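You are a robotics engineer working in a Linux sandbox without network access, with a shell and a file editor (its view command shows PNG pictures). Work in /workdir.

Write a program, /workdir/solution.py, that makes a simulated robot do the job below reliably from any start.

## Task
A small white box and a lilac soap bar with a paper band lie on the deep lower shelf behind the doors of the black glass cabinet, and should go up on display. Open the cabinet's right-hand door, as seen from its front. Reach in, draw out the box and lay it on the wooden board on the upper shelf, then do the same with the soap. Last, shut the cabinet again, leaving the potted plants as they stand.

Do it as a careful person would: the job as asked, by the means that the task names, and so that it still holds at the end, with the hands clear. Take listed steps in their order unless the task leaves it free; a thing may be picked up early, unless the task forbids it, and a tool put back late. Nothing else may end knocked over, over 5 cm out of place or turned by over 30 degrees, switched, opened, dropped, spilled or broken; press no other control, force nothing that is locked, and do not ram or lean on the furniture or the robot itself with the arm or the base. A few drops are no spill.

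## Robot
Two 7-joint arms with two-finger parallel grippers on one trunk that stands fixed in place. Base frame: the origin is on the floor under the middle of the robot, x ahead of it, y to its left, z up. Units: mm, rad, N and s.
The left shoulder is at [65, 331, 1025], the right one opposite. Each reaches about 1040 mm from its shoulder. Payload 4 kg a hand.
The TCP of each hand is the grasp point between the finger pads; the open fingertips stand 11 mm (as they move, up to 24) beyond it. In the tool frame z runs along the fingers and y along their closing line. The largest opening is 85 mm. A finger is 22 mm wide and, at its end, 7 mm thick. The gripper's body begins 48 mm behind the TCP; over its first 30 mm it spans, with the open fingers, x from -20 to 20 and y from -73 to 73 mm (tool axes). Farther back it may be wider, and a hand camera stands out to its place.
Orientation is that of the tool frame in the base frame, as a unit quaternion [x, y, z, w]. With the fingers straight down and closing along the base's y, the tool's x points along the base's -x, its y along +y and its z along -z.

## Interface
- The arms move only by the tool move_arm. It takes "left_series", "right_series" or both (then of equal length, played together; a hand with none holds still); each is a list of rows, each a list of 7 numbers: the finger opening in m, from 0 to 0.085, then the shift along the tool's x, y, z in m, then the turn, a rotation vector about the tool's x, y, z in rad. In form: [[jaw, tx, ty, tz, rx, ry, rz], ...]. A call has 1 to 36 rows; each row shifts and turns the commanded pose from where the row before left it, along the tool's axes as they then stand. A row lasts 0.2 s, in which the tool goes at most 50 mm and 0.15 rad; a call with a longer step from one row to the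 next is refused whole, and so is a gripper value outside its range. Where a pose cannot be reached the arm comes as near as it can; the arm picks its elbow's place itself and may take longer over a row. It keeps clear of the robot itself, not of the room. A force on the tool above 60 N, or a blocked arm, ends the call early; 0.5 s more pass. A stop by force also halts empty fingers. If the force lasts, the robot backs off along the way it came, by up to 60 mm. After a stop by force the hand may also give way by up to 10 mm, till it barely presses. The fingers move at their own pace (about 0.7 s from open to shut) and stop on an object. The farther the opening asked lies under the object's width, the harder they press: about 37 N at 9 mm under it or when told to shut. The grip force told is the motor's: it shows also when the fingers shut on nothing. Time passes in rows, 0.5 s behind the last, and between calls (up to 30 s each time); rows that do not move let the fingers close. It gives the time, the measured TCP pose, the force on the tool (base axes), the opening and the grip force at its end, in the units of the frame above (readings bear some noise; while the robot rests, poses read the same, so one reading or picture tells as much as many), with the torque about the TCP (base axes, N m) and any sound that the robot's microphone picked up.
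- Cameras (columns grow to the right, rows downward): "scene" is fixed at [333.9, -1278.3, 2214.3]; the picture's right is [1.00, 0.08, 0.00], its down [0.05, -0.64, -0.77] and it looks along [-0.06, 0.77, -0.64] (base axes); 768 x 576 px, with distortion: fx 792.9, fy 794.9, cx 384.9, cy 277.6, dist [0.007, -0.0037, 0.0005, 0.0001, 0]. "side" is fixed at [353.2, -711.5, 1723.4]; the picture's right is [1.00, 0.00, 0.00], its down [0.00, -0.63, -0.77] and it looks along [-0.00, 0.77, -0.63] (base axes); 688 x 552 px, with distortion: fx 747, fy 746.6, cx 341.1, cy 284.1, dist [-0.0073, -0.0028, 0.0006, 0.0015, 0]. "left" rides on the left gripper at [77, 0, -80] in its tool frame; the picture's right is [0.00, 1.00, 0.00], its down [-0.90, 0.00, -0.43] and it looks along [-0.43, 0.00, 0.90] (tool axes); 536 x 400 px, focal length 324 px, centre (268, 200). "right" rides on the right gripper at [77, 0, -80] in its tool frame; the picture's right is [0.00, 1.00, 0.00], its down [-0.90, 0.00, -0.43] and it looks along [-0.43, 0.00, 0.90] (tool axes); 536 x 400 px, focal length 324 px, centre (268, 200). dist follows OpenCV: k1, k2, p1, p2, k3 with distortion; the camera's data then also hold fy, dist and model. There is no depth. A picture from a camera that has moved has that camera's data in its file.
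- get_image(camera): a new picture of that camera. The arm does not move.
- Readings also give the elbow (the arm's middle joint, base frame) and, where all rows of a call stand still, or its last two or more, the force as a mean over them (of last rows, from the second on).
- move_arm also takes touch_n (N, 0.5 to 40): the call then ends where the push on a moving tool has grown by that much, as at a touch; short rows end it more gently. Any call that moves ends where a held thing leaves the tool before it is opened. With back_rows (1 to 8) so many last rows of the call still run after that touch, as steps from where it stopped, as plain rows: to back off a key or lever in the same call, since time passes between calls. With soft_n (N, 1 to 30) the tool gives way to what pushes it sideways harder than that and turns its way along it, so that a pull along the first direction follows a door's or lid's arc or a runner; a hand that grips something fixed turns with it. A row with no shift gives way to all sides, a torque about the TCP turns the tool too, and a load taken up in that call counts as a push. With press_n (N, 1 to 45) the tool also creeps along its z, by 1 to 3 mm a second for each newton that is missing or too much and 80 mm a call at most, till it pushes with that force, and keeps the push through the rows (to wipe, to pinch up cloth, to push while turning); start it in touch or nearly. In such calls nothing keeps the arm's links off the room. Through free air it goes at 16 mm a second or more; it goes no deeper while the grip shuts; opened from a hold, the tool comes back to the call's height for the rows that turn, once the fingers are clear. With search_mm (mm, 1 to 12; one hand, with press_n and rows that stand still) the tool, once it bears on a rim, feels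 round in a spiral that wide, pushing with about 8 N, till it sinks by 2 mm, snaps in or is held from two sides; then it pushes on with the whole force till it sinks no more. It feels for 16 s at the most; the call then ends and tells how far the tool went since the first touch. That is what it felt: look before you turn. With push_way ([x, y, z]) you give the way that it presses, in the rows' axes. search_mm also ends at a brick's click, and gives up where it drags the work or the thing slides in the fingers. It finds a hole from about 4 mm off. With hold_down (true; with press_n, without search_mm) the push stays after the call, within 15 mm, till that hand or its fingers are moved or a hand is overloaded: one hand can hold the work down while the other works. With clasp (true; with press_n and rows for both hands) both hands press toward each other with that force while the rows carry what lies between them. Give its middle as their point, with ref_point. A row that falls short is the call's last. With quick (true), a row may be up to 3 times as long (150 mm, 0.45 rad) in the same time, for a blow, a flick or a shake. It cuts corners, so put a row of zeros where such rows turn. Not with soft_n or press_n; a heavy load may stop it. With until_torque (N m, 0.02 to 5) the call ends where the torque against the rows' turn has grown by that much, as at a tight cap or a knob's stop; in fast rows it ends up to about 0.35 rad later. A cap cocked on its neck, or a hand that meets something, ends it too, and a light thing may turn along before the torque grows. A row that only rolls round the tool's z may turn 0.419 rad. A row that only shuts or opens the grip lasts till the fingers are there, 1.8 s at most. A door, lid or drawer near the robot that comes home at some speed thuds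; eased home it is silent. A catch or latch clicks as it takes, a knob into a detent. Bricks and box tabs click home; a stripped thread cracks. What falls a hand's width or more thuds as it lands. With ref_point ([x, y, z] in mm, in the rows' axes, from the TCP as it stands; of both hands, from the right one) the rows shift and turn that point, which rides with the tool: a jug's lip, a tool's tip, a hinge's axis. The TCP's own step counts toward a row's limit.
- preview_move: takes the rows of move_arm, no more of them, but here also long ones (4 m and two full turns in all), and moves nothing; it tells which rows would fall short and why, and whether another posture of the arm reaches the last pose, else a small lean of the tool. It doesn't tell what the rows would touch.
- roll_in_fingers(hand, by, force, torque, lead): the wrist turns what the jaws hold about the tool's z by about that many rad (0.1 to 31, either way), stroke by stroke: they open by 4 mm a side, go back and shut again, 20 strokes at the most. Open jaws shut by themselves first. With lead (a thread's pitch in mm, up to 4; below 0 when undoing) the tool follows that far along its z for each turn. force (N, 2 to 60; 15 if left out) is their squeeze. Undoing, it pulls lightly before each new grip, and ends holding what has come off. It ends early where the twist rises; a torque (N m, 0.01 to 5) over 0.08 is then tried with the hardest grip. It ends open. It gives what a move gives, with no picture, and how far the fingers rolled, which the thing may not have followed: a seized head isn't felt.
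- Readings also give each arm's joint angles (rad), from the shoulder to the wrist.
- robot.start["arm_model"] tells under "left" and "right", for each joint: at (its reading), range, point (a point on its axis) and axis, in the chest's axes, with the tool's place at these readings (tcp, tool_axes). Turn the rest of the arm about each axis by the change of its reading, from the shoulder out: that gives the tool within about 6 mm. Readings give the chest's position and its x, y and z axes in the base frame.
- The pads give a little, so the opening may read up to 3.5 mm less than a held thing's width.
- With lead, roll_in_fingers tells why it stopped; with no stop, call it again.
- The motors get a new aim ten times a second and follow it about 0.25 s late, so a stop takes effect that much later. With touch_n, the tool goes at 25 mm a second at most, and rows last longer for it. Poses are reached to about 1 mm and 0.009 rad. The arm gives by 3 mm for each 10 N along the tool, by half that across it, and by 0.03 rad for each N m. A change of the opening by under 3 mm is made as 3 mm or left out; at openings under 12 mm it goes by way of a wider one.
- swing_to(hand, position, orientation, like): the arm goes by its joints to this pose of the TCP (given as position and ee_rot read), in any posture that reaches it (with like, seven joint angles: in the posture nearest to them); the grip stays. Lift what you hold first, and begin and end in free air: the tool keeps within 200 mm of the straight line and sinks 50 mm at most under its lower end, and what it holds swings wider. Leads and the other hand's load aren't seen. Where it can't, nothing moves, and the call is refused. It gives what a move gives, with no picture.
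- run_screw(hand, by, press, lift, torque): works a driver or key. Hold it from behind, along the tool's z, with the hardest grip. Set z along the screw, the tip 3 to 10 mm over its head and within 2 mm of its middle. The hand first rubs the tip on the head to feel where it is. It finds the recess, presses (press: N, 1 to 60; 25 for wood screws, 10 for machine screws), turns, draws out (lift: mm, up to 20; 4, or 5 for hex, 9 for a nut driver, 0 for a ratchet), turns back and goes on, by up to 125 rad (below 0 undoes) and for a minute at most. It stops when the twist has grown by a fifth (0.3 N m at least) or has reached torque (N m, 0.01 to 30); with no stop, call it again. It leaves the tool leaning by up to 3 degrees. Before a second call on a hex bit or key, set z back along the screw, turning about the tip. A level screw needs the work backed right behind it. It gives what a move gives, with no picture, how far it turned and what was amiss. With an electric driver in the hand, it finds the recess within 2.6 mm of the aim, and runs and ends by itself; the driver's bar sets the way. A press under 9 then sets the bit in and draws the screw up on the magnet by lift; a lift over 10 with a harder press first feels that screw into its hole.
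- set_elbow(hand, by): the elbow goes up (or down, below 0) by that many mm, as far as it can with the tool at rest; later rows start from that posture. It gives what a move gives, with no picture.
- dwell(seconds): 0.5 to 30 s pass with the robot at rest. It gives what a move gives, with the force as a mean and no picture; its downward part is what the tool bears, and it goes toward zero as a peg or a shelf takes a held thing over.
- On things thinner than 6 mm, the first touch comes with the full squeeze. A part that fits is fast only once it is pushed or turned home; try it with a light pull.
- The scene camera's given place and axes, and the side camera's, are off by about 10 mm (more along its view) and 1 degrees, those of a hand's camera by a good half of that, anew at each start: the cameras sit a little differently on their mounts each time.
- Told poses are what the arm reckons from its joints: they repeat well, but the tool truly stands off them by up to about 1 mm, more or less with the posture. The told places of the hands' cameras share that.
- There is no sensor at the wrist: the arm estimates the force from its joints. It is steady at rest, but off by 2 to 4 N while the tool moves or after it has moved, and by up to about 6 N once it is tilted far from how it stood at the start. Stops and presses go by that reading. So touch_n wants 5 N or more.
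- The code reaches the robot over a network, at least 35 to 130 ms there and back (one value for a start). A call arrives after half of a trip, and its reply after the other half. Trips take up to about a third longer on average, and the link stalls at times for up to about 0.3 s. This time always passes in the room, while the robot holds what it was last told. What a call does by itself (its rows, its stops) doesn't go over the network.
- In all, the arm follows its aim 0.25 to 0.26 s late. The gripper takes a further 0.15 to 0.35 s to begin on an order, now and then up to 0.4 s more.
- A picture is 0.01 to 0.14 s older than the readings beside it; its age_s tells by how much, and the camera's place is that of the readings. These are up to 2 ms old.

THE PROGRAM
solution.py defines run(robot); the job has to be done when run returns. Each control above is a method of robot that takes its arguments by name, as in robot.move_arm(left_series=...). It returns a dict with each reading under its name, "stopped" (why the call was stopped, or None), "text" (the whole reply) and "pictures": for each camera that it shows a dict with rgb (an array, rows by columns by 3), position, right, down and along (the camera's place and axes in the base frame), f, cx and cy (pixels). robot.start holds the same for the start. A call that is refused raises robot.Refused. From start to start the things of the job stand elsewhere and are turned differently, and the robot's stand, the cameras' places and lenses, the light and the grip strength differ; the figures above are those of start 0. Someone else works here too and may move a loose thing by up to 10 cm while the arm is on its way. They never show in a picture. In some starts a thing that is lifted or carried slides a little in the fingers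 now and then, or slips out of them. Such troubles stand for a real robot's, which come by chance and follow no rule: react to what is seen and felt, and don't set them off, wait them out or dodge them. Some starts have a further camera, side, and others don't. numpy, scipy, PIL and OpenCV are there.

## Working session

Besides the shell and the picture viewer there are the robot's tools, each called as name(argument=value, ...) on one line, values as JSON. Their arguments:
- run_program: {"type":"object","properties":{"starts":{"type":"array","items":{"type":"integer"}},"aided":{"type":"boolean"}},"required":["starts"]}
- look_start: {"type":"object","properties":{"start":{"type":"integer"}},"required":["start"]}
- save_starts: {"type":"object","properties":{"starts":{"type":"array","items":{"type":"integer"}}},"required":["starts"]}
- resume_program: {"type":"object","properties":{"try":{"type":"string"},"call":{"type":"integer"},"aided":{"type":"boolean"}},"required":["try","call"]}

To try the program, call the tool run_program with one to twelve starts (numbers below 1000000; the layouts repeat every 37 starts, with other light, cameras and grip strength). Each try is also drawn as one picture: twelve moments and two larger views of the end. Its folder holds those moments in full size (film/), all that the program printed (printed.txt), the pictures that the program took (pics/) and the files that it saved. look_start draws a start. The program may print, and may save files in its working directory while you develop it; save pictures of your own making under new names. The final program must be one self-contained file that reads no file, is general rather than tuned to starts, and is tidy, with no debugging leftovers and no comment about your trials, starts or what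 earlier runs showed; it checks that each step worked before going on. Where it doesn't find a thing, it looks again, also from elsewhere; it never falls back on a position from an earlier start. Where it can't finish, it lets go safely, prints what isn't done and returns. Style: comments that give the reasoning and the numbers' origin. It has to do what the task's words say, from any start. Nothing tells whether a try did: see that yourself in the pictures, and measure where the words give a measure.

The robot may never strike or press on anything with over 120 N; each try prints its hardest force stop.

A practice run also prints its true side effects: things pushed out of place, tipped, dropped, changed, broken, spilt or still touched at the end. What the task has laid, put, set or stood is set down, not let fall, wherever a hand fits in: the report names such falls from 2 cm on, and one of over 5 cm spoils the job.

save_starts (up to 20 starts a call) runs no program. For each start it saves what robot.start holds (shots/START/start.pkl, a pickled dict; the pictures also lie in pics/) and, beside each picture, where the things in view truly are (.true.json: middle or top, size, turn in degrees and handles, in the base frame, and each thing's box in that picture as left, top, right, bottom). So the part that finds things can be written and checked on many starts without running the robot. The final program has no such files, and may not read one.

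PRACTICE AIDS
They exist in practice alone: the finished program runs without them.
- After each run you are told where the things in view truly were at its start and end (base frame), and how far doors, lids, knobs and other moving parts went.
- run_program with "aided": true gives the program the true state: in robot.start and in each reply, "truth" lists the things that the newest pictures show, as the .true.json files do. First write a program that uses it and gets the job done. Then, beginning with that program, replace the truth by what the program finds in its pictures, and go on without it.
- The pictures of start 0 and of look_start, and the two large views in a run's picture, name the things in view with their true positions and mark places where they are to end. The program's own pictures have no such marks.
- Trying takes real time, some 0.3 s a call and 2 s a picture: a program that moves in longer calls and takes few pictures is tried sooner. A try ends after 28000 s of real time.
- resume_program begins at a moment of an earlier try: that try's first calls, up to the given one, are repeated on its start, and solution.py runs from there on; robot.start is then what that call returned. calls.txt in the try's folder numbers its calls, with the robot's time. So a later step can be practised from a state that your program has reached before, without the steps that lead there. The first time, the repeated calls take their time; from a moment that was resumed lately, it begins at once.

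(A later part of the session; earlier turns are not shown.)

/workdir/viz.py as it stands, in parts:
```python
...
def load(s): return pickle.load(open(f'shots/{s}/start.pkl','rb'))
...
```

```bash
cd /workdir; sed -n 1,230p p8_shelf.py
```

```text
from p7_things import *

LOWER_VIEWS = [(90, 170, 860), (-30, 170, 850), (50, 100, 850), (50, 240, 850)]
UPPER_VIEWS = [(-30, 180, 1175), (50, 150, 1165), (-50, 110, 1190), (-20, 250, 1190)]
HOVER, LEEWAY = 32.0, 9.0


def on_tool(points, positions, axes):
    return points @ np.swapaxes(axes, -1, -2) + positions[..., None, :]


class Draws(dict):
    """Random choices, thinned out together."""

    __getattr__, __setattr__ = dict.__getitem__, dict.__setitem__

    def keep(self, which):
        return Draws({name: values[which] for name, values in self.items()})

    def best(self, count):
        return self.keep(np.argsort(self.cost)[:count])


class Strokes(Watcher):
    """Draws the hand's strokes in the cabinet's frame at random, and weighs them."""

    leeway = LEEWAY

    def in_base(self, positions, axes):
        return self.cabinet.to_base(positions), self.cabinet.rot @ axes

    def heading(self, hand):
        along = self.pose(hand)[1][:, 2] @ self.cabinet.rot
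        return np.arctan2(along[1], along[0])

    def front_edge(self):
        """How far out the upper shelf, or the board on it, stands."""
        return 10.0 if self.board.centre is None else min(44.0, self.board.corners()[:, 0].min())

    def hand_room(self, hand, positions, axes, opening):
        """Quick test of tool poses (n, poses): the room left for hand and wrist."""
        balls = np.array(HAND_BALLS + finger_balls(opening)[5::7] + finger_balls(opening)[6::7] + WRIST_BALLS, float)
        at = on_tool(balls[:, :3], positions, axes)
        room = np.minimum(box_distance(at, self.case), box_distance(at @ about_z(self.door), DOOR)) - balls[:, 3]
        span = np.linalg.norm(at[..., -1, :] - self.cabinet.from_base(self.arms[hand].shoulder), axis=-1)
        return np.minimum(room.min(axis=-1), np.minimum(732 - span, span - 330)).min(axis=-1)

    def free_room(self, thing, foot, points):
        """Room between points (..., n, 3) and the walls, the plants and the other things that stand above a foot."""
        room = box_distance(points, self.case[self.case[:, 1, 2] > foot + 5]).min(axis=-1)
        for other in self.things:
            if other is not thing and other.centre is not None and other.top > foot + 5:
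                room = np.minimum(room, other.distance(points))
        return room

    def fitting(self, hand, d, positions, axes, opening):
        room = self.hand_room(hand, positions, axes, opening)
        d.cost = d.cost + 400 / np.clip(room, 1, 30)
        return d.keep(room > self.leeway)

    def headings(self, spots):
        """Random headings for tool positions (n, 3) that put the wrist, 255 mm behind, into the doorway."""
        wrist = self.rng.uniform(55, 280 + 0.6 * np.maximum(260 - spots[:, 0], 0))
        return np.arcsin(np.clip((spots[:, 1] - wrist) / 255, -0.9, 0.9))

    def grasps(self, hand, thing, d, most_skew):
        count = len(d.cost)
        d.across = (self.rng.random(count) < 0.35) & (thing.size[0] < 78)
        d.skew = self.rng.uniform(-most_skew, most_skew, count)
        d.heading = wrap(d.yaw - d.skew + d.across * np.pi / 2, np.pi)
        d.along = self.rng.uniform(-0.3, -0.08, count) * np.where(d.across, thing.size[1], thing.size[0])
        d.opening = np.minimum(np.where(d.across, thing.size[0], thing.size[1]) + self.rng.uniform(12, 40, count), 85.0)
        d = d.keep(np.flatnonzero(np.abs(d.centre[:, 1] - 255 * np.sin(d.heading) - 210) < 170)[:4000])
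        rise = np.clip(level(d.heading) @ thing.slope, -0.25, 0.25)
        lying, axes = aimed(d.heading + d.skew, -rise), aimed(d.heading, PITCH - rise)
        at = d.centre + lying[..., 2] * d.along[:, None] + lying[..., 0] * (GRIP_HEIGHT - thing.size[2] / 2)
        fingers = on_tool(finger_points(d.opening), at, axes)
        own, others = block_distance(fingers, d.centre, d.yaw, thing.size), self.free_room(thing, thing.foot, fingers)
        d.grasp_at = np.stack([at + [0, 0, thing.size[2] - 4] - 45 * level(d.heading), at - 25 * axes[..., 2], at, at + [0, 0, 18 + 50 * np.linalg.norm(thing.slope)]], axis=1)
        d.grasp_axes = np.stack([axes] * 3 + [aimed(d.heading, PITCH)], axis=1)
        d.cost = d.cost + 2000 * d.skew ** 2 + 0.06 * (d.along + 10) ** 2 + 200 / np.clip(own, 1, 12) + 150 / np.clip(others, 1, 12)
        d = d.keep((own > 3.5) & (others > 3.0))
        return self.fitting(hand, d, d.grasp_at, d.grasp_axes, 70.0)

    def pressing(self, d, spots, headings):
        """Tool poses (n, poses) that press the fingertips' lower edges 3 mm into spots."""
        axes = aimed(headings, d.pitch[:, None])
        tips = np.c_[np.full(len(spots), -11.0), np.zeros(len(spots)), tip_reach(d.spread)]
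        return spots - [0, 0, 3] - np.einsum("nkij,nj->nki", axes, tips), axes

    def presses(self, hand, thing, count=5000):
        """Ways to set both fingertips on a thing's top, as far apart as it allows, at some offset along its length."""
        d = Draws(offset=self.rng.triangular(-1, 0, 1, count) * (thing.size[0] / 2 - 13), pitch=self.rng.uniform(0.8, 1.35, count) * PITCH)
        along = level(np.asarray(thing.yaw))
        d.spot = np.r_[thing.centre[:2], thing.top] + d.offset[:, None] * (along + [0, 0, along @ thing.slope])
        d.first = self.headings(d.spot)
        spans = np.c_[np.full(count, thing.size[1] / 2 - 6.5), thing.size[0] / 2 - 9 - np.abs(d.offset)]
        d.lever = np.minimum((spans / (np.abs(level(d.first - thing.yaw)[:, :2]) + 1e-6)).min(axis=1), 3.5 if thing.slope.any() else 32.0)
        d.spread, d.cost = np.maximum(2 * d.lever - 7, 0), 110 + 0.05 * d.offset ** 2
        return d.keep(self.hand_room(hand, *self.pressing(d, d.spot[:, None], d.first[:, None]), 40.0) > self.leeway)

    def drags(self, hand, thing, count=12000):
        """Strokes that press on a thing's top and slide it, turning it as the hand turns."""
        d, share = self.presses(hand, thing), np.linspace(0, 1, 6)
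        d = d.keep(np.resize(np.arange(len(d.cost)), count if len(d.cost) else 0))
        count = len(d.cost)
        goals = np.c_[self.rng.uniform((110, 55), (330, 260), (count, 2)), d.spot[:, 2]]
        goals = d.spot + (goals - d.spot) * np.sqrt(self.rng.uniform(0.03, 1, (count, 1)))
        bend = self.rng.normal(0, 30, (count, 1, 3)) * [1, 1, 0] * (4 * share * (1 - share))[:, None]
        spots = d.spot[:, None] + share[:, None] * (goals - d.spot)[:, None] + bend
        length = np.linalg.norm(np.diff(spots, axis=1), axis=2).sum(axis=1)
        most = 3.5e-4 * d.lever * length
        angles = np.clip(self.headings(goals) - d.first, -most, most)[:, None] * share
        centres = spots - d.offset[:, None, None] * level(thing.yaw + angles) - [0, 0, thing.size[2] / 2]
        at, axes = self.pressing(d, spots, d.first[:, None] + angles)
        d.centre, d.yaw = centres[:, -1], wrap(thing.yaw + angles[:, -1], np.pi)
        d.drag_at = np.concatenate([at[:, :1] + [0, 0, 18] - 30 * level(d.first)[:, None], at[:, :1] + [0, 0, 9], at, at[:, -1:] + [0, 0, 14]], axis=1)
        d.drag_axes = axes[:, [0, 0, 0, 1, 2, 3, 4, 5, 5]]
        rooms = self.free_room(thing, thing.foot, outline(centres, thing.yaw + angles, thing.size))
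        d.cost = d.cost + 0.2 * length + 30 * np.abs(angles[:, -1]) + 100 / np.clip(rooms[:, 1:].min(axis=1), 2, 15) + 200 / np.clip(rooms[:, -1], 2, 30)
        borne = self.board.inset(centres) > 10 if thing.foot > BOARD_TOP - 2 and self.board.centre is not None else centres[..., 0].min(axis=1) > min(90, thing.centre[0] - 1)
        d = d.keep(np.flatnonzero((rooms.min(axis=1) > np.minimum(4.0, rooms[:, 0] - 1)) & borne)[:6000])
        return self.fitting(hand, d, d.drag_at[:, ::2], d.drag_axes[:, ::2], 40.0)

    def doable(self, hand, d, kinds):
        """Of the draws, the cheapest whose strokes the arm can do: (cost, first kind, draw), or None."""
        found = []
        for k in np.argsort(d.cost)[thinned(len(d.cost), 60)]:
            if len(found) > 3 or found and d.cost[k] > min(f[0] for f in found):
                break
            here, way = self.joints(hand)[None], 0.0
            for kind in kinds:
                space = self.space(hand, d.opening[k] if kind == "grasp" else d.spread[k], touching=True)
                entries = self.entries(space, *self.in_base(d[kind + "_at"][k], d[kind + "_axes"][k]), self.leeway - 2)
                if len(entries) < 2:
                    break
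                way += 0.02 * sweeps(entries, here).min() + 30 / len(entries)
            else:
                found.append((d.cost[k] + way, kinds[0], d.keep(k)))
        return min(found, key=lambda f: f[0], default=None)

    def next_stroke(self, hand, thing, most_skew):
        """A grasp; else a drag that leads to one; else a drag that turns the thing toward one."""
        d = Draws(cost=np.zeros(4000), centre=np.tile(thing.centre, (4000, 1)), yaw=np.full(4000, thing.yaw))
        plans = [self.doable(hand, self.grasps(hand, thing, d, most_skew), ["grasp"])]
        if not plans[0] or plans[0][0] > 190:
            d = self.drags(hand, thing)
            plans.append(self.doable(hand, self.grasps(hand, thing, d.keep(np.tile(np.arange(len(d.cost)), 3)), 0.03), ["drag", "grasp"]))
            if not any(plans):
                d.cost = d.cost + 600 * np.abs(wrap(d.yaw, np.pi / (2 if thing.size[0] < 78 else 1))) + 0.5 * np.linalg.norm(d.centre[:, :2] - [170, 170], axis=1)
                plans.append(self.doable(hand, d, ["drag"]))
        print("  plans", [p and round(p[0]) for p in plans])  #DEV
        return min(filter(None, plans), key=lambda plan: plan[0], default=(0, None, None))[1:]

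    def clear_way(self, hand, thing):
        """A drag that takes the other loose thing away from this one and from the room in front of it."""
        other = self.soap if thing is self.box else self.box
        lane = thing.centre + np.linspace(0, 1, 5)[:, None] * (np.r_[100, 170, thing.centre[2]] - thing.centre)
        if other.centre is None or other.distance(lane) > 75:
            return other, None
        d = self.drags(hand, other)
        d.cost = d.cost - 2 * np.minimum(np.linalg.norm(d.centre[:, None] - lane, axis=2).min(axis=1), 140)
        plan = self.doable(hand, d, ["drag"])
        return other, plan and plan[2]

    def spots(self, load, base, count=3000):
        """Ways to lay a load wholly on a base: come in above the spot, go down, back out."""
        size = load.thing.size
        d = Draws(heading=self.rng.uniform(-1.0, 0.6, count))
        d.centre = base.centre + np.c_[self.rng.uniform(-1, 1, (count, 2)) * (base.size[:2] / 2 - 25), np.zeros(count)] @ about_z(base.yaw).T
        d.centre[:, 2], d.yaw = base.top + size[2] / 2, d.heading + load.skew
        ring, ahead, axes = outline(d.centre, d.yaw, size), level(d.heading), aimed(d.heading, PITCH)
        at = d.centre - ahead * load.middle[0] - [0, 0, load.middle[2]]
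        way_in = np.concatenate([ring, ring - 50 * ahead[:, None], on_tool(finger_points(load.opening), at, axes)], axis=1)
        inset, room = base.inset(ring), self.free_room(load.thing, base.top, way_in)
        d.at = np.stack([at + [0, 0, HOVER] - 30 * ahead, at + [0, 0, HOVER], at, at + [0, 0, 18] - 55 * ahead], axis=1)
        d.axes = np.stack([axes] * 4, axis=1)
        d.cost = 250 / np.clip(inset + 2, 1, 18) + 150 / np.clip(room, 1, 18) + 0.5 * np.maximum(130 - d.centre[:, 0], 0)
        d = d.keep((inset > 2) & (room > 4) & (d.centre[:, 0] > 100))
        return self.fitting(load.hand, d, d.at, d.axes, load.opening)

    def best_spots(self, load, base):
        """The box's spots are weighed by what they leave for the soap, too."""
        d = self.spots(load, base)
        if base is self.board and load.thing is self.box and not self.on_show(self.soap):
            later = self.spots(Load(self.soap, load.hand, False, -12.0), base).best(150)
            lane = np.stack([later.centre, later.centre - 50 * level(later.heading)], axis=1)
            spare = block_distance(lane, d.centre[:, None], d.yaw[:, None], load.thing.size)
            d.cost = d.cost + (later.cost + 4 * np.maximum(58 - spare, 0)).min(axis=1, initial=999)
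        return d.best(40)

    def carries(self, load, start, heading):
        """Strokes that carry a load from near a start on the lower shelf round the glass shelf's edge, and lay it on the board."""
        d = self.best_spots(load, self.board)
        d = d.keep(np.tile(np.arange(len(d.cost)), 50))
        count = len(d.cost)
        sides = np.c_[self.rng.uniform(70, 260, (count, 2)), d.at[:, 0, 1]]
        headings = np.c_[self.rng.uniform(-1.1, 0.8, (count, 2)), d.heading]
        ahead = load.front * np.cos(headings[:, 1]) + load.width / 2 * np.abs(np.sin(headings[:, 1]))
        out = self.rng.uniform(self.front_edge() - 8, 44, count) - ahead - 18
        blend = np.array([(1, 0, 0), (0.5, 0.5, 0), (0, 1, 0), (0, 1, 0), (0, 1, 0), (0, 1, 0), (0, 0.5, 0.5), (0, 0, 1)]).T
        depths = np.broadcast_arrays(min(start[0], 110), 25, np.minimum(out + 55, 20), out, out, out, 60, d.at[:, 0, 0])
        heights = np.broadcast_arrays(835, 900, 975, 1010, 1075, 1133, 1133, d.at[:, 0, 2])
        knots = np.stack([np.transpose(depths), sides @ blend, np.transpose(heights), headings @ blend], axis=2).repeat(2, axis=1)
        knots = (knots[:, :-2] + knots[:, 1:-1]) / 2
        at, axes = knots[..., :3], aimed(knots[..., 3], PITCH)
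        ring = load.in_tool(outline(np.zeros(3), np.zeros(()), load.thing.size))
        room = self.free_room(load.thing, LOWER, on_tool(ring, at, axes)).min(axis=1)
        d.at, d.axes = np.concatenate([at, d.at], axis=1), np.concatenate([axes, d.axes], axis=1)
        d.cost = d.cost + 12 * np.abs(np.diff(headings, prepend=heading)).sum(axis=1) + 0.04 * np.abs(np.diff(sides, prepend=start[1])).sum(axis=1)
        d.cost += 400 / np.clip(room, 1, 26)
        d = d.keep(room > 15)
        return self.fitting(load.hand, d, d.at[:, :-4], d.axes[:, :-4], load.width).best(250)

    def better_hand(self):
        d = Draws(cost=np.zeros(300))
        d.at = self.rng.uniform((200, 80, 769), (330, 240, 769), (300, 3))[:, None]
        d.at[::2, 0, 2] = BOARD_TOP + 40
        d.axes = aimed(self.rng.uniform(-0.9, 0.7, (300, 1)), PITCH)
        counts = {}
        for hand, arm in self.arms.items():
            space = self.space(hand, 60.0, np.radians(85), alone=True, touching=True)
            postures = [arm.postures(at[0], axes[0], 12) for at, axes in zip(*self.in_base(d.at, d.axes))]
            counts[hand] = sum(np.any(arm.easy(q) & (space.clearance(q) > 8)) for q in postures)
        print("coverage", counts)  #DEV
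        return "right" if counts["right"] > 1.15 * counts["left"] else "left"


class Job(Strokes):
    def __init__(self, robot):
```

```bash
cd /workdir; sed -n 231,440p p8_shelf.py; cat devjob.py devdrop.py
```

```text
        super().__init__(robot)
        self.free_shelf = Thing("lower shelf", (220, 220, 20))
        self.free_shelf.centre = np.array([180.0, 160.0, LOWER - 10])

    def go_near(self, hand, spots):
        """Take the tool, pointing in, through places (u, v, z) of the cabinet's frame, or a little beside them."""
        d = Draws(off=self.rng.uniform(-1, 1, (600, 3)), heading=self.rng.uniform(-1.0, 0.7, (600, 1)))
        d.at, d.axes = spots + (d.off * (10, 45, 10))[:, None], aimed(d.heading + np.zeros(len(spots)), np.radians(26))
        d.cost = 8 * (d.off ** 2).sum(axis=1) + 20 * np.abs(d.heading[:, 0] - self.heading(hand) / 2)
        d = self.fitting(hand, d, d.at, d.axes, self.jaw[hand]).best(200)
        positions, axes = self.in_base(d.at, d.axes)
        k = self.reach(self.space(hand), positions, axes, room=12.0)
        return k is not None and not (len(spots) > 1 and self.glide(hand, positions[k, 1:], axes[k, 1:], 30))

    def survey(self, hand, spot):
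        """Look from a place; from above, the way down leads round the glass shelf's edge."""
        u, ways = self.front_edge() - 60, [[spot]]
        if spot[2] < UPPER < self.pose(hand)[0][2]:
            ways.insert(0, [(u, 170, 1130), (u, 170, 1000), (u, 170, 860), spot])
        if any(self.go_near(hand, np.array(way)) for way in ways):
            self.look(hand)

    def seek(self, hand, thing):
        """Look for a thing whose place is unknown, by turns on the shelf where the hand is and on the other."""
        views = [UPPER_VIEWS] if thing is self.board else [UPPER_VIEWS, LOWER_VIEWS] if self.pose(hand)[0][2] > UPPER else [LOWER_VIEWS, UPPER_VIEWS]
        for spot in [spot for part in (slice(2), slice(2, 4)) for spots in views for spot in spots[part]]:
            if thing.centre is None:
                print("  seeking", thing.name, spot)  #DEV
                self.survey(hand, spot)
        if thing.centre is None:
            raise Stuck(f"the {thing.name} is nowhere to be seen")

    def clamp(self, hand, thing, width):
        """Shut the fingers step by step till they squeeze as hard as the thing needs."""
        self.grip(hand, width + 1.0)
        while self.squeeze(hand) < thing.squeeze - 3 and self.jaw[hand] > width - 9:
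            self.grip(hand, self.jaw[hand] - max(3.2, (thing.squeeze - self.squeeze(hand)) / 3.3 + 1.7))
            self.now = self.robot.dwell(seconds=0.5)
            print("  clamp %.1f" % self.jaw[hand], self.width(hand), self.squeeze(hand))  #DEV
        return self.holds(hand, width)

    def approach(self, hand, thing, positions, axes, opening, sequels=None):
        """Go to a stroke's beginning and look again. Gives the stroke, fitted to what is seen now, or None.

        Where it can, the arm takes a posture from which it can go on through one of the sequels."""
        self.jaw[hand] = opening
        centre, yaw, choices = thing.centre, thing.yaw, [(positions[None], axes[None])]
        if sequels and len(sequels.cost):
            link = straight((positions[-1], axes[-1]), (sequels.at[:, 0], sequels.axes[:, 0]), 50)
            choices.insert(0, [np.concatenate([first.repeat(len(last), axis=0), middle, last], axis=1)
                               for first, middle, last in zip(choices[0], link, (sequels.at, sequels.axes))])
        if all(self.reach(self.space(hand), *self.in_base(*strokes), self.space(hand, touching=True), self.leeway - 3) is None for strokes in choices):
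            return None
        self.grip(hand, opening)
        self.look(hand)
        if not thing.is_near(centre, yaw, 6):
            return None
        swing = about_z(0.5 * wrap(thing.yaw - yaw, np.pi))
        return self.in_base((positions - centre) @ swing.T + thing.centre, swing @ axes)

    def drag(self, hand, thing, draw):
        print("  drag", thing.name, thing.centre.round(), round(np.degrees(thing.yaw)), "to", draw.centre.round(), round(np.degrees(draw.yaw)), "spread", draw.spread.round())  #DEV
        stroke = self.approach(hand, thing, draw.drag_at, draw.drag_axes, draw.spread)
        if stroke:
            positions, axes = stroke
            if not self.glide(hand, positions[1:2], axes[1:2], 8, touch_n=7):
                self.glide(hand, positions[2:8], axes[2:8], 8, loaded=True)
                thing.centre, thing.yaw = draw.centre, draw.yaw
            print("   pressing", self.force(hand))  #DEV
            self.shift(hand, [0, 0, 16] - 22 * level(self.heading(hand) + self.cabinet.yaw), 10)
            self.look(hand)

    def grasp(self, hand, thing, draw):
        print("  grasp", thing.name, thing.centre.round(), round(np.degrees(thing.yaw)), "heading %.0f skew %.0f along %.0f open %.0f" % (np.degrees(draw.heading), np.degrees(draw.skew), draw.along, draw.opening), "across" * int(draw.across))  #DEV
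        load = Load(thing, hand, draw.across, draw.along)
        carries = self.carries(load, draw.grasp_at[-1], draw.heading) if thing.top < UPPER and self.board.centre is not None else None
        stroke = self.approach(hand, thing, draw.grasp_at, draw.grasp_axes, draw.opening, carries)
        if stroke:
            positions, axes = stroke
            if not self.glide(hand, positions[1:3], axes[1:3], 8, touch_n=7) and self.clamp(hand, thing, load.width):
                self.held, thing.centre = load, None
                self.glide(hand, positions[3:], axes[3:], 8)
                return True
            self.grip(hand, draw.opening)
            self.glide(hand, positions[:1], axes[:1])
            self.look(hand)
        return False

    def make_room(self, hand, thing, setbacks):
        """No stroke will do. By turns look again, where the plant shows too, and move the other thing; ask for less leeway."""
        other, draw = self.clear_way(hand, thing) if setbacks % 2 else (None, None)
        if draw:
            self.drag(hand, other, draw)
        else:
            self.survey(hand, (UPPER_VIEWS if thing.top > UPPER else LOWER_VIEWS)[3 - setbacks % 4])
        self.leeway = max(LEEWAY - 2 * setbacks, 3.0)

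    def pick(self, hand, thing):
        setbacks, self.leeway = 0, LEEWAY
        for attempt in range(20):
            self.seek(hand, thing)
            kind, draw = self.next_stroke(hand, thing, np.radians(6 + attempt / 3))
            if kind == "grasp":
                if self.grasp(hand, thing, draw):
                    return
            elif kind == "drag" and attempt % 6 < 5:
                self.drag(hand, thing, draw)
            else:
                self.make_room(hand, thing, setbacks)
                setbacks += 1
        raise Stuck(f"the {thing.name} could not be gripped")

    def bring_over(self, load, base, carry):
        """Bring the load to just before a free spot on a base. Gives the spot, or None."""
        d = self.carries(load, self.cabinet.from_base(self.pose(load.hand)[0]), self.heading(load.hand)) if carry else self.best_spots(load, base)
        positions, axes = self.in_base(d.at, d.axes)
        rooms = np.where(np.arange(-positions.shape[1], 0) < -4, 12.0, 6.0)
        k = self.reach(self.space(load.hand), positions, axes, self.space(load.hand, load.opening, touching=True), rooms, 18.0)
        print("  bring", carry, len(d.cost), k, "t %.1f" % self.now["t"])  #DEV
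        if k is None or carry and self.glide(load.hand, positions[k, 1:-3], axes[k, 1:-3], 40):
            return None
        return d.keep(k)

    def lay(self, load, base):
        hand, thing = load.hand, load.thing
        for attempt in range(6):
            self.seek(hand, base)
            seen = base.centre, base.yaw
            spot = self.bring_over(load, base, attempt < 2 and self.pose(hand)[0][2] < UPPER - 60 < base.top)
            if spot is None:
                continue
            self.look(hand)
            if not base.is_near(*seen, 10) or self.free_room(thing, base.top, outline(spot.centre, spot.yaw, thing.size)) < 1:
                continue
            print("  lay at", spot.centre.round(), np.degrees(spot.yaw).round(), "cost", spot.cost.round(), "t %.1f" % self.now["t"])  #DEV
            (_, above, down, back), axes = self.in_base(spot.at[-4:], spot.axes[-1:])
            self.glide(hand, [above], axes, 12)
            for _ in range(2):
                if self.pose(hand)[0][2] > down[2] + 6:
                    self.glide(hand, [down - [0, 0, 1.5]], axes, 3, touch_n=7)
                    print("  down", self.force(hand), self.pose(hand)[0] - down)  #DEV
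            self.grip(hand, load.opening)
            self.held, thing.centre, thing.yaw, thing.slope, thing.fallen = None, spot.centre, spot.yaw, np.zeros(3), False
            self.glide(hand, [back], axes, 12)
            self.look(hand)
            return
        raise Stuck(f"there is no place on the {base.name} for the {thing.name}")

    def lose_load(self):
        print("DROPPED at", self.cabinet.from_base(self.pose(self.held.hand)[0]), self.now["stopped"], self.now.get("heard"))  #DEV
        load, self.held = self.held, None
        load.thing.fallen = True
        self.grip(load.hand, 85.0)
        self.look(load.hand)

    def put_on_show(self, hand, thing):
        for _ in range(6):
            self.seek(hand, thing)
            self.seek(hand, self.board)
            if self.on_show(thing):
                return
            try:
                self.pick(hand, thing)
                print("picked", thing.name, self.now["t"])  #DEV
                self.lay(self.held, self.board)
                print("laid", thing.name, thing.centre, np.degrees(thing.yaw), self.now["t"])  #DEV
            except Dropped:
                self.lose_load()
        raise Stuck(f"the {thing.name} doesn't stay on the board")

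    def stock(self):
        self.locate()
        hand = self.better_hand()
        self.open_door(let_go=hand == "right")
        self.seek(hand, self.board)
        for thing in (self.box, self.soap):
            self.survey(hand, LOWER_VIEWS[0])
            self.put_on_show(hand, thing)
        self.survey(hand, UPPER_VIEWS[0])
        for thing in (self.box, self.soap):
            self.put_on_show(hand, thing)

    def attempt(self, step, *arguments):
        self.stops = 0
        try:
            step(*arguments)
        except Dropped:
            self.attempt(self.lose_load)
        except (Stuck, self.robot.Refused) as reason:
            print("Given up:", reason)


def run(robot, kind=Job):
    job = kind(robot)
    job.attempt(job.stock)
    if job.held:
        job.attempt(job.lay, job.held, job.free_shelf)
    if job.door > 0:
        job.attempt(job.shut_door)
    if job.at_door:
        job.attempt(job.leave_handle)
    missing = [f"the {thing.name} isn't on the board" for thing in (job.box, job.soap) if not job.on_show(thing)]
    missing += ["the door isn't shut"] * (job.door > 0)
    print("Not done: " + "; ".join(missing) if missing else "Done: box and soap lie on the board, and the door is shut.")
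    return job
"""Practice wrapper: logs; the truth (if given) is only compared, never used."""
import pickle,time
import p8_shelf
from p8_shelf import *
from dev import true_cab,things_of
np.set_printoptions(suppress=True,linewidth=200,precision=1)
class Tap:
    def __init__(s,robot): s.r=robot;s.last=None;s.start=robot.start;s.Refused=robot.Refused
    def __getattr__(s,n): return getattr(s.r,n)
    def get_image(s,camera):
        s.last=s.r.get_image(camera=camera);return s.last
class DevJob(Job):
    jobs=[]
    def __init__(s,robot):
        super().__init__(Tap(robot));s.shots=[];s.notes=[];DevJob.jobs.append(s)
        s.true_cab=true_cab(things_of(robot.start['truth'])) if 'truth' in robot.start else None
    def place_cabinet(s,*a,**k):
        t=super().place_cabinet(*a,**k)
        if s.true_cab: print('   handle err',s.true_cab.from_base(s.cabinet.to_base(HANDLE))-HANDLE,'%.2f'%np.degrees(s.cabinet.yaw-s.true_cab.yaw))
        return t
    def view(s,camera,picture=None):
        v=super().view(camera,picture)
        if picture is None:
            r=s.robot.last
            s.shots.append(dict(tag='view',hand=camera,pic=r['pictures'][camera],truth=things_of(r.get('truth')),pose=s.pose(camera),width=s.width(camera),eye=(v.eye,v.axes),
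              held=s.held and (s.held.thing.name,s.held.middle,s.held.skew),door=s.door,cab=s.cabinet and (*s.cabinet.origin[:2],s.cabinet.yaw),q={h:s.joints(h) for h in s.arms},known={t.name:(t.centre,t.yaw,t.size) for t in s.things}))
        return v
    def note(s,thing,best,sure): s.notes.append((thing,best,sure))
    def look(s,hand):
        s.notes=[];super().look(hand);sh=s.shots[-1];sh['tag']='look';sh['after']={t.name:(t.centre,t.yaw,t.size) for t in s.things};out=[]
        T={t['name'].split()[-1]:t for t in sh['truth'] or []}
        for th,b,sure in s.notes:
            if not sure: continue
            o='%s %s %.0f o%.0f f%.2f'%(th.name,th.centre.round().astype(int),np.degrees(th.yaw),b.odds,b.found)+(' slope %s'%np.degrees(th.slope[:2]).round() if th.slope.any() else '')+' SIDE'*(th.looks is th.on_side)
            if th.name in T: o+=' err %s %.0f'%((s.cabinet.to_base(th.centre)-T[th.name]['centre'])@s.cabinet.rot,np.degrees(wrap(th.yaw+s.cabinet.yaw-np.radians(T[th.name]['yaw']),np.pi)))
            out.append(o)
        print('    #%d'%(len(s.shots)-1),' | '.join(out))
def run(robot,kind=None):
    import sys
    out=sys.stdout;sys.stdout=f=open('dev.txt','w')
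    try: p8_shelf.run(robot,kind or DevJob)
    finally:
        sys.stdout=out;f.close();c=DevJob.jobs[-1]
        print(''.join(l for l in open('dev.txt') if l.startswith(('Given','Not done','Done','DROP','STOPPED')) and 'as much as was asked' not in l),end='')
        pickle.dump(c.log,open('log.pkl','wb'));pickle.dump(c.shots,open('shots.pkl','wb'))
"""Practice only: lets each thing go once at an awkward place, to try the recovery."""
import devjob
from devjob import *
class DropJob(DevJob):
    def lay(s,load,base):
        th=load.thing;s.done=getattr(s,'done',set())
        if th.name in s.done: return super().lay(load,base)
        s.done.add(th.name);rng=np.random.default_rng(int(abs(s.cabinet.origin[0])*100)+len(s.done))
        spot=s.bring_over(load,base,True);h=s.heading(load.hand)
        on_box=th is s.soap and s.box.centre is not None and rng.random()<.6
        under=s.box if on_box else s.board
        C=np.c_[rng.uniform(100,300,3000),rng.uniform(70,220,3000),np.full(3000,under.top+13+(14 if on_box else 22))]
        ins=under.inset(C[:,None]);ok=(ins<-2)&(ins>-16)
        if th is s.soap and not on_box: ok&=s.box.distance(C[:,None])>65
        C=C[ok]
        if not len(C): return super().lay(load,base)
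        c=C[np.argmin(np.linalg.norm(C-spot.at[-4],axis=1)+rng.uniform(0,60,len(C)))]
        at=c-level(np.asarray(h))*load.middle[0]-[0,0,load.middle[2]];here=s.cabinet.from_base(s.pose(load.hand)[0]);R=s.aim[load.hand][1]
        z=max(here[2],at[2]+6)
        s.glide(load.hand,s.cabinet.to_base([np.r_[here[:2],z],np.r_[at[:2],z],at]),[R]*3,12)
        print('DROP TEST',th.name,c.round(),'on',under.name);s.grip(load.hand,load.opening);raise Dropped
def run(robot): devjob.run(robot,DropJob)
```

```bash
cd /workdir; cut -c1-190 runs/026_start50/dev.txt | sed -n '/picked box/,$p' | grep -v '^door \|path \|elbow'; ls runs/026_start50 runs/026_start50/pics | head -60
```

```text
picked box 157.9
  bring True 250 0 t 159.5
DROP TEST box [ 245.   88. 1098.] on board
DROPPED at [ 235.5   90.  1109.9] None None
    #8 board [ 257  168 1056] -2 o37 f0.95 err [-2.7  1.6  0. ] -1 | box [ 245   75 1067] -5 o72 f1.00 slope [ 3. 24.] err [-0.6 -1.  -2.2] 0
  plans [None, 257]
  drag box [ 245.   75. 1067.] -5 to [ 132.   75. 1067.] -13 spread 0.0
    #9 board [ 257  168 1056] -3 o29 f1.00 err [-2.6  0.8  0. ] -1 | box [ 244   75 1067] -5 o61 f1.00 slope [ 3. 24.] err [-0.8 -1.2 -2.2] 1
   pressing [1.3 1.  0.9]
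    #10 board [ 253  165 1056] -1 o36 f1.00 err [-6.4 -1.5  0. ] -0 | box [ 242   75 1062] -1 o85 f1.00 err [-2.  -0.3  0. ] -0
  plans [None, None, 262]
  drag box [ 242.   75. 1062.] -1 to [ 271.   65. 1062.] 0 spread 23.0
    #11 board [ 256  168 1056] -2 o29 f1.00 err [-3.5  1.6  0. ] -0 | box [ 243   75 1062] -2 o59 f1.00 err [-1.3  0.1  0. ] -1
   pressing [0.4 2.  4. ]
    #12 board [ 257  169 1056] -2 o25 f1.00 err [-2.8  1.8  0. ] -1 | box [ 265   67 1062] 0 o55 f0.97 err [-2.7 -0.5  0. ] 0
  plans [None, 279]
  drag box [ 265.   67. 1062.] 0 to [ 137.   63. 1062.] -24 spread 21.0
    #13 board [ 256  166 1056] -2 o26 f1.00 err [-2.8 -0.8  0. ] -1 | box [ 267   67 1062] 0 o49 f0.96 err [-1.4 -1.   0. ] 0
   pressing [1.2 0.7 4.8]
    #14 board [ 254  166 1056] -2 o33 f0.94 err [-5.2 -0.9  0. ] -1 | box [ 133   68 1062] -23 o30 f1.00 err [-2.  -0.3  0. ] -0
  plans [70]
  grasp box [ 133.   68. 1062.] -23 heading -22 skew -1 along -24 open 80 
    #15 board [ 257  166 1056] -2 o45 f0.89 err [-1.9 -0.9  0. ] -0 | box [ 134   67 1062] -23 o93 f1.00 err [-1.3 -0.5  0. ] -0
  clamp 36.3 39.6 9.5
picked box 228.4
  bring False 40 3 t 233.8
    #16 board [ 257  165 1056] -1 o19 f1.00 err [-2.2 -2.   0. ] -0
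  lay at [ 301.  134. 1076.] -8.0 cost 96.0 t 233.8
  down [0.6 1.6 3.3] [-0.3  0.7  0.1]
    #17 board [ 257  165 1056] -1 o34 f1.00 err [-2.5 -1.6  0. ] 0 | box [ 301  134 1076] -9 o89 f1.00 err [-0.8 -0.9  0. ] -1
laid box [ 301.4  133.8 1076. ] -8.5767384730352 241.3
    #18 soap [318 108 756] 45 o171 f0.99 err [-2.8 -1.7  0. ] -0
  plans [None, 242]
  drag soap [318. 108. 756.] 45 to [281. 115. 756.] 66 spread 45.0
    #19 soap [320 109 756] 45 o109 f1.00 err [-1.4 -1.   0. ] -0
   pressing [0.9 1.1 3.8]
    #20 soap [277 117 756] 63 o92 f1.00 err [-0.8 -0.3  0. ] -0
  plans [80]
  grasp soap [277. 117. 756.] 63 heading -26 skew -1 along -7 open 85 across
    #21 soap [277 116 756] 63 o145 f1.00 err [-1.1 -0.5  0. ] 0
  clamp 66.5 75.2 20.8
  clamp 63.3 75.2 20.7
picked soap 289.9
  bring True 250 23 t 292.2
DROP TEST soap [ 145.  169. 1098.] on board
DROPPED at [ 137.1  169.5 1111.1] None None
    #22 board [ 255  166 1056] -1 o59 f1.00 err [-4.2 -0.6  0. ] -0 | box [ 297  135 1076] -8 o87 f0.96 err [-5.5  0.2  0. ] -0
  seeking soap (-30, 180, 1175)
    #23 board [ 250  165 1056] -1 o74 f0.91 err [-9.6 -1.5  0. ] -0 | box [ 297  133 1076] -9 o107 f1.00 err [-5.4 -1.4  0. ] -1 | soap [ 110  170 1074] 88 o96 f1.00 SIDE err [-2.7 -0.6  0. 
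  plans [77]
  grasp soap [ 110.  170. 1074.] 88 heading -2 skew 0 along -8 open 85 across
    #24 board [ 257  166 1056] -1 o67 f0.97 err [-1.8 -1.   0. ] -0 | box [ 300  134 1076] -9 o60 f1.00 err [-1.9 -1.1  0. ] -0 | soap [ 112  171 1071] 88 o104 f1.00 slope [-0. -0.] SIDE err
  clamp 66.5 74.8 16.7
  clamp 62.6 74.8 16.5
picked soap 325.4
  bring False 40 0 t 326.8
    #25 board [ 257  165 1056] -0 o33 f1.00 err [-1.8 -1.6  0. ] 1 | box [ 301  134 1076] -9 o85 f1.00 err [-1.6 -1.   0. ] -1
  lay at [ 190.  163. 1088.] 94.0 cost 38.0 t 326.8
  down [0.2 1.1 0.7] [-0.6  0.6 -2.4]
    #26 board [ 254  166 1056] -1 o62 f0.97 err [-5.  -0.8  0. ] -0 | box [ 299  134 1076] -9 o76 f0.89 err [-3.4 -0.8  0. ] -1 | soap [ 188  163 1088] -86 o70 f0.97 SIDE err [-2.  -0.7  0. 
laid soap [ 188.3  163.2 1088. ] -85.90108300419669 334.5
    #27 board [ 256  165 1056] -1 o73 f0.91 err [-2.9 -1.4  0. ] -0 | box [ 294  134 1076] -9 o83 f0.85 err [-7.9 -0.7  0. ] -0 | soap [ 186  163 1088] -86 o73 f0.95 SIDE err [-3.8 -0.6  0. 
make way 2028
STOPPED stopped in row 9 (right hand): the force on the tool changed by as much as was asked; the commanded pose now lies on the row's line, as far along as the tool got [-2.4 -0.9 -2. ]
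Done: box and soap lie on the board, and the door is shut.
runs/026_start50:
calls.txt
dev.txt
film
film.png
log.pkl
pics
printed.txt
shots.pkl
solution.py

runs/026_start50/pics:
000_left.json
000_left.png
000_right.json
000_right.png
000_scene.json
000_scene.png
000_side.json
000_side.png
007_right.json
007_right.png
022_left.json
022_left.png
028_left.json
028_left.png
039_left.json
039_left.png
047_left.json
047_left.png
050_left.json
050_left.png
055_left.json
055_left.png
061_left.json
061_left.png
074_left.json
074_left.png
078_left.json
078_left.png
083_left.json
083_left.png
086_left.json
086_left.png
091_left.json
091_left.png
094_left.json
094_left.png
099_left.json
099_left.png
102_left.json
102_left.png
110_left.json
110_left.png
116_left.json
116_left.png
120_left.json
120_left.png
123_left.json
123_left.png
```

```bash
cd /workdir; cut -c1-190 runs/026_start39/dev.txt | sed -n '/grasp box/,$p' | grep -v '^door \|path \|elbow\|plans'
```

```text
  grasp box [241. 216. 756.] 0 heading 1 skew -1 along -10 open 76 
    #3 box [241 216 756] -0 o109 f0.98 err [-0.5 -0.1  0. ] -0 | soap [255  97 756] 6 o91 f0.96 err [-2.9  2.4  0. ] -2
  clamp 36.3 39.5 7.2
picked box 72.2
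STOPPED stopped in row 5 (left hand): the held thing left the tool; the commanded pose is now the measured one [ 2.8  1.1 -2.3]
DROPPED at [218.9 104.2 831.9] stopped in row 5 (left hand): the held thing left the tool; the commanded pose is now the measured one None
    #4 box [242 147 756] -1 o54 f1.00 err [-1.2 -0.6  0. ] 0 | soap [257  95 756] 8 o152 f1.00 err [-1.2  0.5  0. ] -0
  drag box [242. 147. 756.] -1 to [220. 176. 756.] 3 spread 20.0
    #5 box [242 148 756] -1 o61 f1.00 err [-1.1 -0.2  0. ] -0 | soap [256  96 756] 8 o105 f0.96 err [-1.8  1.4  0. ] 0
   pressing [3.3 1.4 1.8]
    #6 box [215 176 756] 3 o36 f1.00 err [-1.7 -0.1  0. ] -0 | soap [256  97 756] 8 o131 f0.97 err [-2.   1.7  0. ] -0
  grasp box [215. 176. 756.] 3 heading 3 skew -0 along -10 open 65 
    #7 box [216 176 756] 2 o100 f0.96 err [-0.9 -0.3  0. ] -1 | soap [255  96 756] 7 o128 f0.96 err [-2.7  1.4  0. ] -1
  clamp 36.3 39.5 7.3
picked box 106.3
  bring True 9 0 t 108.0
    #8 board [ 152  131 1056] 24 o62 f1.00 err [-1.5 -0.2  0. ] -0
  lay at [ 115.   95. 1076.] -4.0 cost 178.0 t 113.0
  down [2.2 2.1 1. ] [ 0.7 -0.4 -0.1]
    #9 board [ 152  131 1056] 24 o70 f1.00 err [-1.1  0.3  0. ] -0 | box [ 116   95 1076] -4 o84 f0.96 err [-0.5  0.1  0. ] -0
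laid box [ 115.6   95.  1076. ] -4.056075237616941 120.6
    #10 soap [255  97 756] 8 o129 f0.94 err [-3.4  2.   0. ] -0
  grasp soap [255.  97. 756.] 8 heading 2 skew 6 along -7 open 72 
    #11 soap [257  95 756] 8 o138 f0.99 err [-1.3  0.1  0. ] 0
  clamp 42.2 50.4 16.6
  clamp 38.3 50.0 16.0
picked soap 158.3
  bring True 8 2 t 160.8
DROPPED at [ 154.9  166.8 1121.5] None None
    #12 board [ 152  132 1056] 24 o44 f1.00 err [-1.4  0.6  0. ] -0 | soap [ 162  166 1076] 7 o83 f1.00 err [-0.2  0.2  0. ] 0
  drag soap [ 162.  166. 1076.] 7 to [ 176.  195. 1076.] 10 spread 30.0
    #13 board [ 151  132 1056] 24 o41 f1.00 err [-2.   1.2  0. ] -0 | box [ 115   97 1076] -5 o42 f0.95 err [-1.1  1.7  0. ] -0 | soap [ 161  167 1076] 7 o80 f0.98 err [-0.7  0.6  0. ] -0
   pressing [-0.7  1.3  0.7]
    #14 board [ 151  133 1056] 23 o29 f1.00 err [-2.4  2.2  0. ] -1 | box [ 115   96 1076] -4 o24 f1.00 err [-0.8  1.1  0. ] 0 | soap [ 170  197 1076] 10 o69 f1.00 err [-1.3  0.2  0. ] -0
  grasp soap [ 170.  197. 1076.] 10 heading 9 skew 0 along -10 open 78 
    #15 board [ 150  131 1056] 25 o31 f1.00 err [-3.3  0.5  0. ] 1 | box [ 114   96 1076] -3 o23 f1.00 err [-1.6  0.9  0. ] 1 | soap [ 171  197 1073] 10 o128 f0.97 slope [-0.  0.] err [-0.5 
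  clamp 42.0 50.0 19.3
  clamp 38.8 50.0 19.5
picked soap 203.6
STOPPED stopped in row 12 (left hand): the held thing left the tool; the commanded pose is now the measured one [ 3.6  3.2 -0.5]
DROPPED at [ 159.7  178.1 1119. ] stopped in row 12 (left hand): the held thing left the tool; the commanded pose is now the measured one None
    #16 board [ 152  132 1056] 24 o37 f0.95 err [-1.   1.5  0. ] -0 | box [ 116   97 1076] -4 o33 f1.00 err [-0.4  2.2  0. ] -0 | soap [ 168  177 1076] -23 o95 f0.98 err [-0.5  0.8  0. ] 0
  grasp soap [ 168.  177. 1076.] -23 heading -22 skew -0 along -9 open 83 
    #17 board [ 151  132 1056] 24 o43 f1.00 err [-2.1  0.9  0. ] -0 | box [ 114   98 1076] -5 o51 f1.00 err [-1.6  2.6  0. ] -1 | soap [ 168  177 1073] -23 o136 f0.99 slope [0. 1.] err [ 0. 
  clamp 42.0 50.0 19.2
  clamp 38.8 50.0 19.5
picked soap 224.2
STOPPED stopped in row 2 (left hand): the held thing left the tool; the commanded pose is now the measured one [ 1.4  0.8 -3.1]
DROPPED at [ 155.   174.6 1121.5] stopped in row 2 (left hand): the held thing left the tool; the commanded pose is now the measured one None
    #18 board [ 152  132 1056] 24 o40 f1.00 err [-1.3  1.2  0. ] -0 | box [ 115   97 1076] -4 o31 f1.00 err [-0.6  2.   0. ] -0 | soap [ 167  169 1076] -19 o98 f0.96 err [-0.5  0.6  0. ] 0
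  grasp soap [ 167.  169. 1076.] -19 heading -19 skew -0 along -12 open 74 
    #19 board [ 151  132 1056] 24 o46 f1.00 err [-1.7  0.8  0. ] 0 | box [ 115   98 1076] -5 o47 f0.96 err [-1.3  2.6  0. ] -1 | soap [ 193  151 1073] -20 o128 f0.99 slope [-0.  0.] err [ 0.
  grasp soap [ 193.  151. 1073.] -20 heading -20 skew 1 along -21 open 62 
    #20 board [ 151  132 1056] 24 o36 f1.00 err [-1.6  0.7  0. ] -0 | box [ 115   97 1076] -5 o44 f0.95 err [-0.9  1.9  0. ] -1 | soap [ 192  151 1073] -19 o130 f0.97 slope [0. 1.] err [ 0.3
  clamp 42.1 50.0 19.7
  clamp 38.9 50.0 19.2
picked soap 254.6
  bring False 40 0 t 255.7
    #21 board [ 151  133 1056] 24 o30 f1.00 err [-1.6  1.8  0. ] -0 | box [ 115   97 1076] -4 o36 f0.94 err [-0.6  2.2  0. ] -0
  lay at [ 196.  166. 1076.] -18.0 cost 44.0 t 255.7
STOPPED stopped in row 12 (left hand): the force on the tool changed by as much as was asked; the commanded pose now lies on the row's line, as far along as the tool got [ 1.8  2.3 -0.9]
  down [ 1.8  2.3 -0.9] [ 1.3 -0.4  2.2]
    #22 board [ 151  132 1056] 24 o36 f1.00 err [-1.7  0.9  0. ] 0 | box [ 115   97 1076] -4 o48 f1.00 err [-1.1  2.2  0. ] 0 | soap [ 195  166 1076] -18 o110 f0.94 err [-1.3  0.3  0. ] -0
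laid soap [ 194.8  166.3 1076. ] -18.43281382269697 263.4
    #23 board [ 151  133 1056] 24 o78 f1.00 err [-2.1  1.6  0. ] 0 | box [ 114   97 1076] -4 o90 f0.92 err [-2.   1.6  0. ] -0 | soap [ 192  167 1076] -18 o128 f0.84 err [-4.1  0.6  0. ] 0
make way 1595
STOPPED stopped in row 9 (right hand): the force on the tool changed by as much as was asked; the commanded pose now lies on the row's line, as far along as the tool got [0.5 1.8 2.5]
Done: box and soap lie on the board, and the door is shut.
```

```bash
cd /workdir; cut -c1-400 runs/026_start39/printed.txt | tail -20; echo; cut -c1-400 runs/026_start50/printed.txt | tail; grep -n "" runs/026_start39/calls.txt | sed -n 55,75p | cut -c1-200
```

```text
STOPPED stopped in row 5 (left hand): the held thing left the tool; the commanded pose is now the measured one [ 2.8  1.1 -2.3]
DROPPED at [218.9 104.2 831.9] stopped in row 5 (left hand): the held thing left the tool; the commanded pose is now the measured one None
DROPPED at [ 154.9  166.8 1121.5] None None
STOPPED stopped in row 12 (left hand): the held thing left the tool; the commanded pose is now the measured one [ 3.6  3.2 -0.5]
DROPPED at [ 159.7  178.1 1119. ] stopped in row 12 (left hand): the held thing left the tool; the commanded pose is now the measured one None
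STOPPED stopped in row 2 (left hand): the held thing left the tool; the commanded pose is now the measured one [ 1.4  0.8 -3.1]
DROPPED at [ 155.   174.6 1121.5] stopped in row 2 (left hand): the held thing left the tool; the commanded pose is now the measured one None
Done: box and soap lie on the board, and the door is shut.

DROP TEST box [ 245.   88. 1098.] on board
DROPPED at [ 235.5   90.  1109.9] None None
DROP TEST soap [ 145.  169. 1098.] on board
DROPPED at [ 137.1  169.5 1111.1] None None
Done: box and soap lie on the board, and the door is shut.
55:55 117.7 s move_arm
56:56 119.1 s move_arm
57:57 120.6 s move_arm
58:58 120.7 s get_image
59:59 138.1 s move_arm
60:60 143.4 s move_arm
61:61 144.2 s move_arm
62:62 144.3 s get_image
63:63 147.6 s move_arm
64:64 148.4 s move_arm
65:65 148.4 s get_image
66:66 151.7 s move_arm
67:67 153.1 s move_arm
68:68 154.2 s move_arm
69:69 155.3 s dwell
70:70 156.1 s move_arm
71:71 157.2 s dwell
72:72 158.3 s move_arm
73:73 160.8 s move_arm
74:74 165.6 s move_arm
75:75 167.1 s move_arm
```

View /workdir/runs/026_start39/film.png

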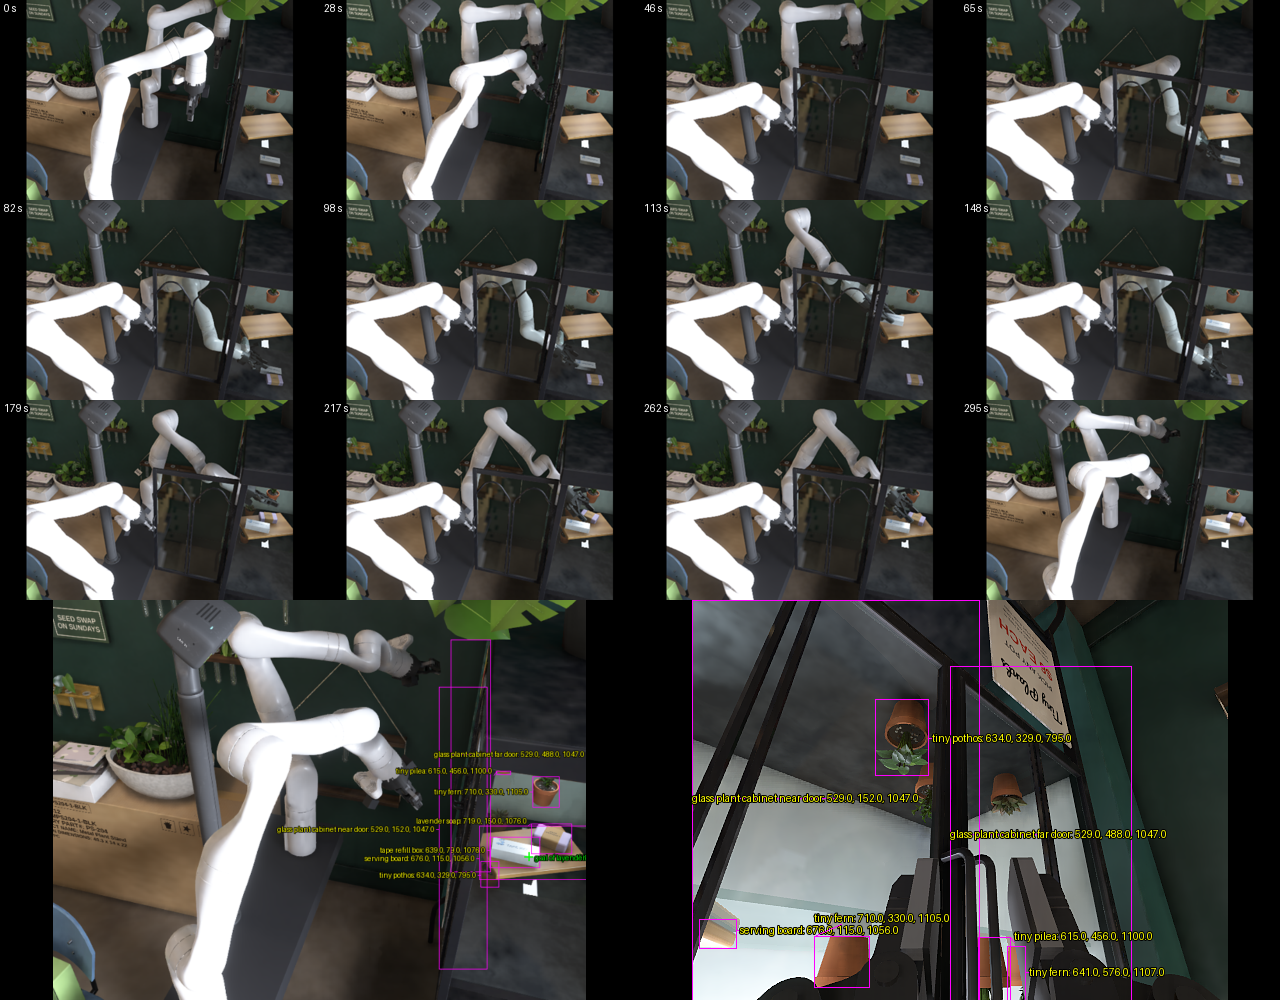

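```bash
cd /workdir; cat > tmp/crop.py <<'E'
import pickle,sys,cv2,numpy as np
sys.path.insert(0,'/workdir')
from p8_shelf import *
def shots(r): return pickle.load(open(f'/workdir/runs/{r}/shots.pkl','rb'))
ims=[]
for a in sys.argv[1:]:
    r,i=a.split(':');ims.append(shots(r)[int(i)]['pic']['rgb'])
while len(ims)%2: ims.append(0*ims[0])
cv2.imwrite('/workdir/tmp/s.png',np.vstack([np.hstack(ims[i:i+2]) for i in range(0,len(ims),2)])[...,::-1])
E
python tmp/crop.py 026_start50:21 026_start50:24 026_start50:9 026_start50:26
```

```text
(no output)
```

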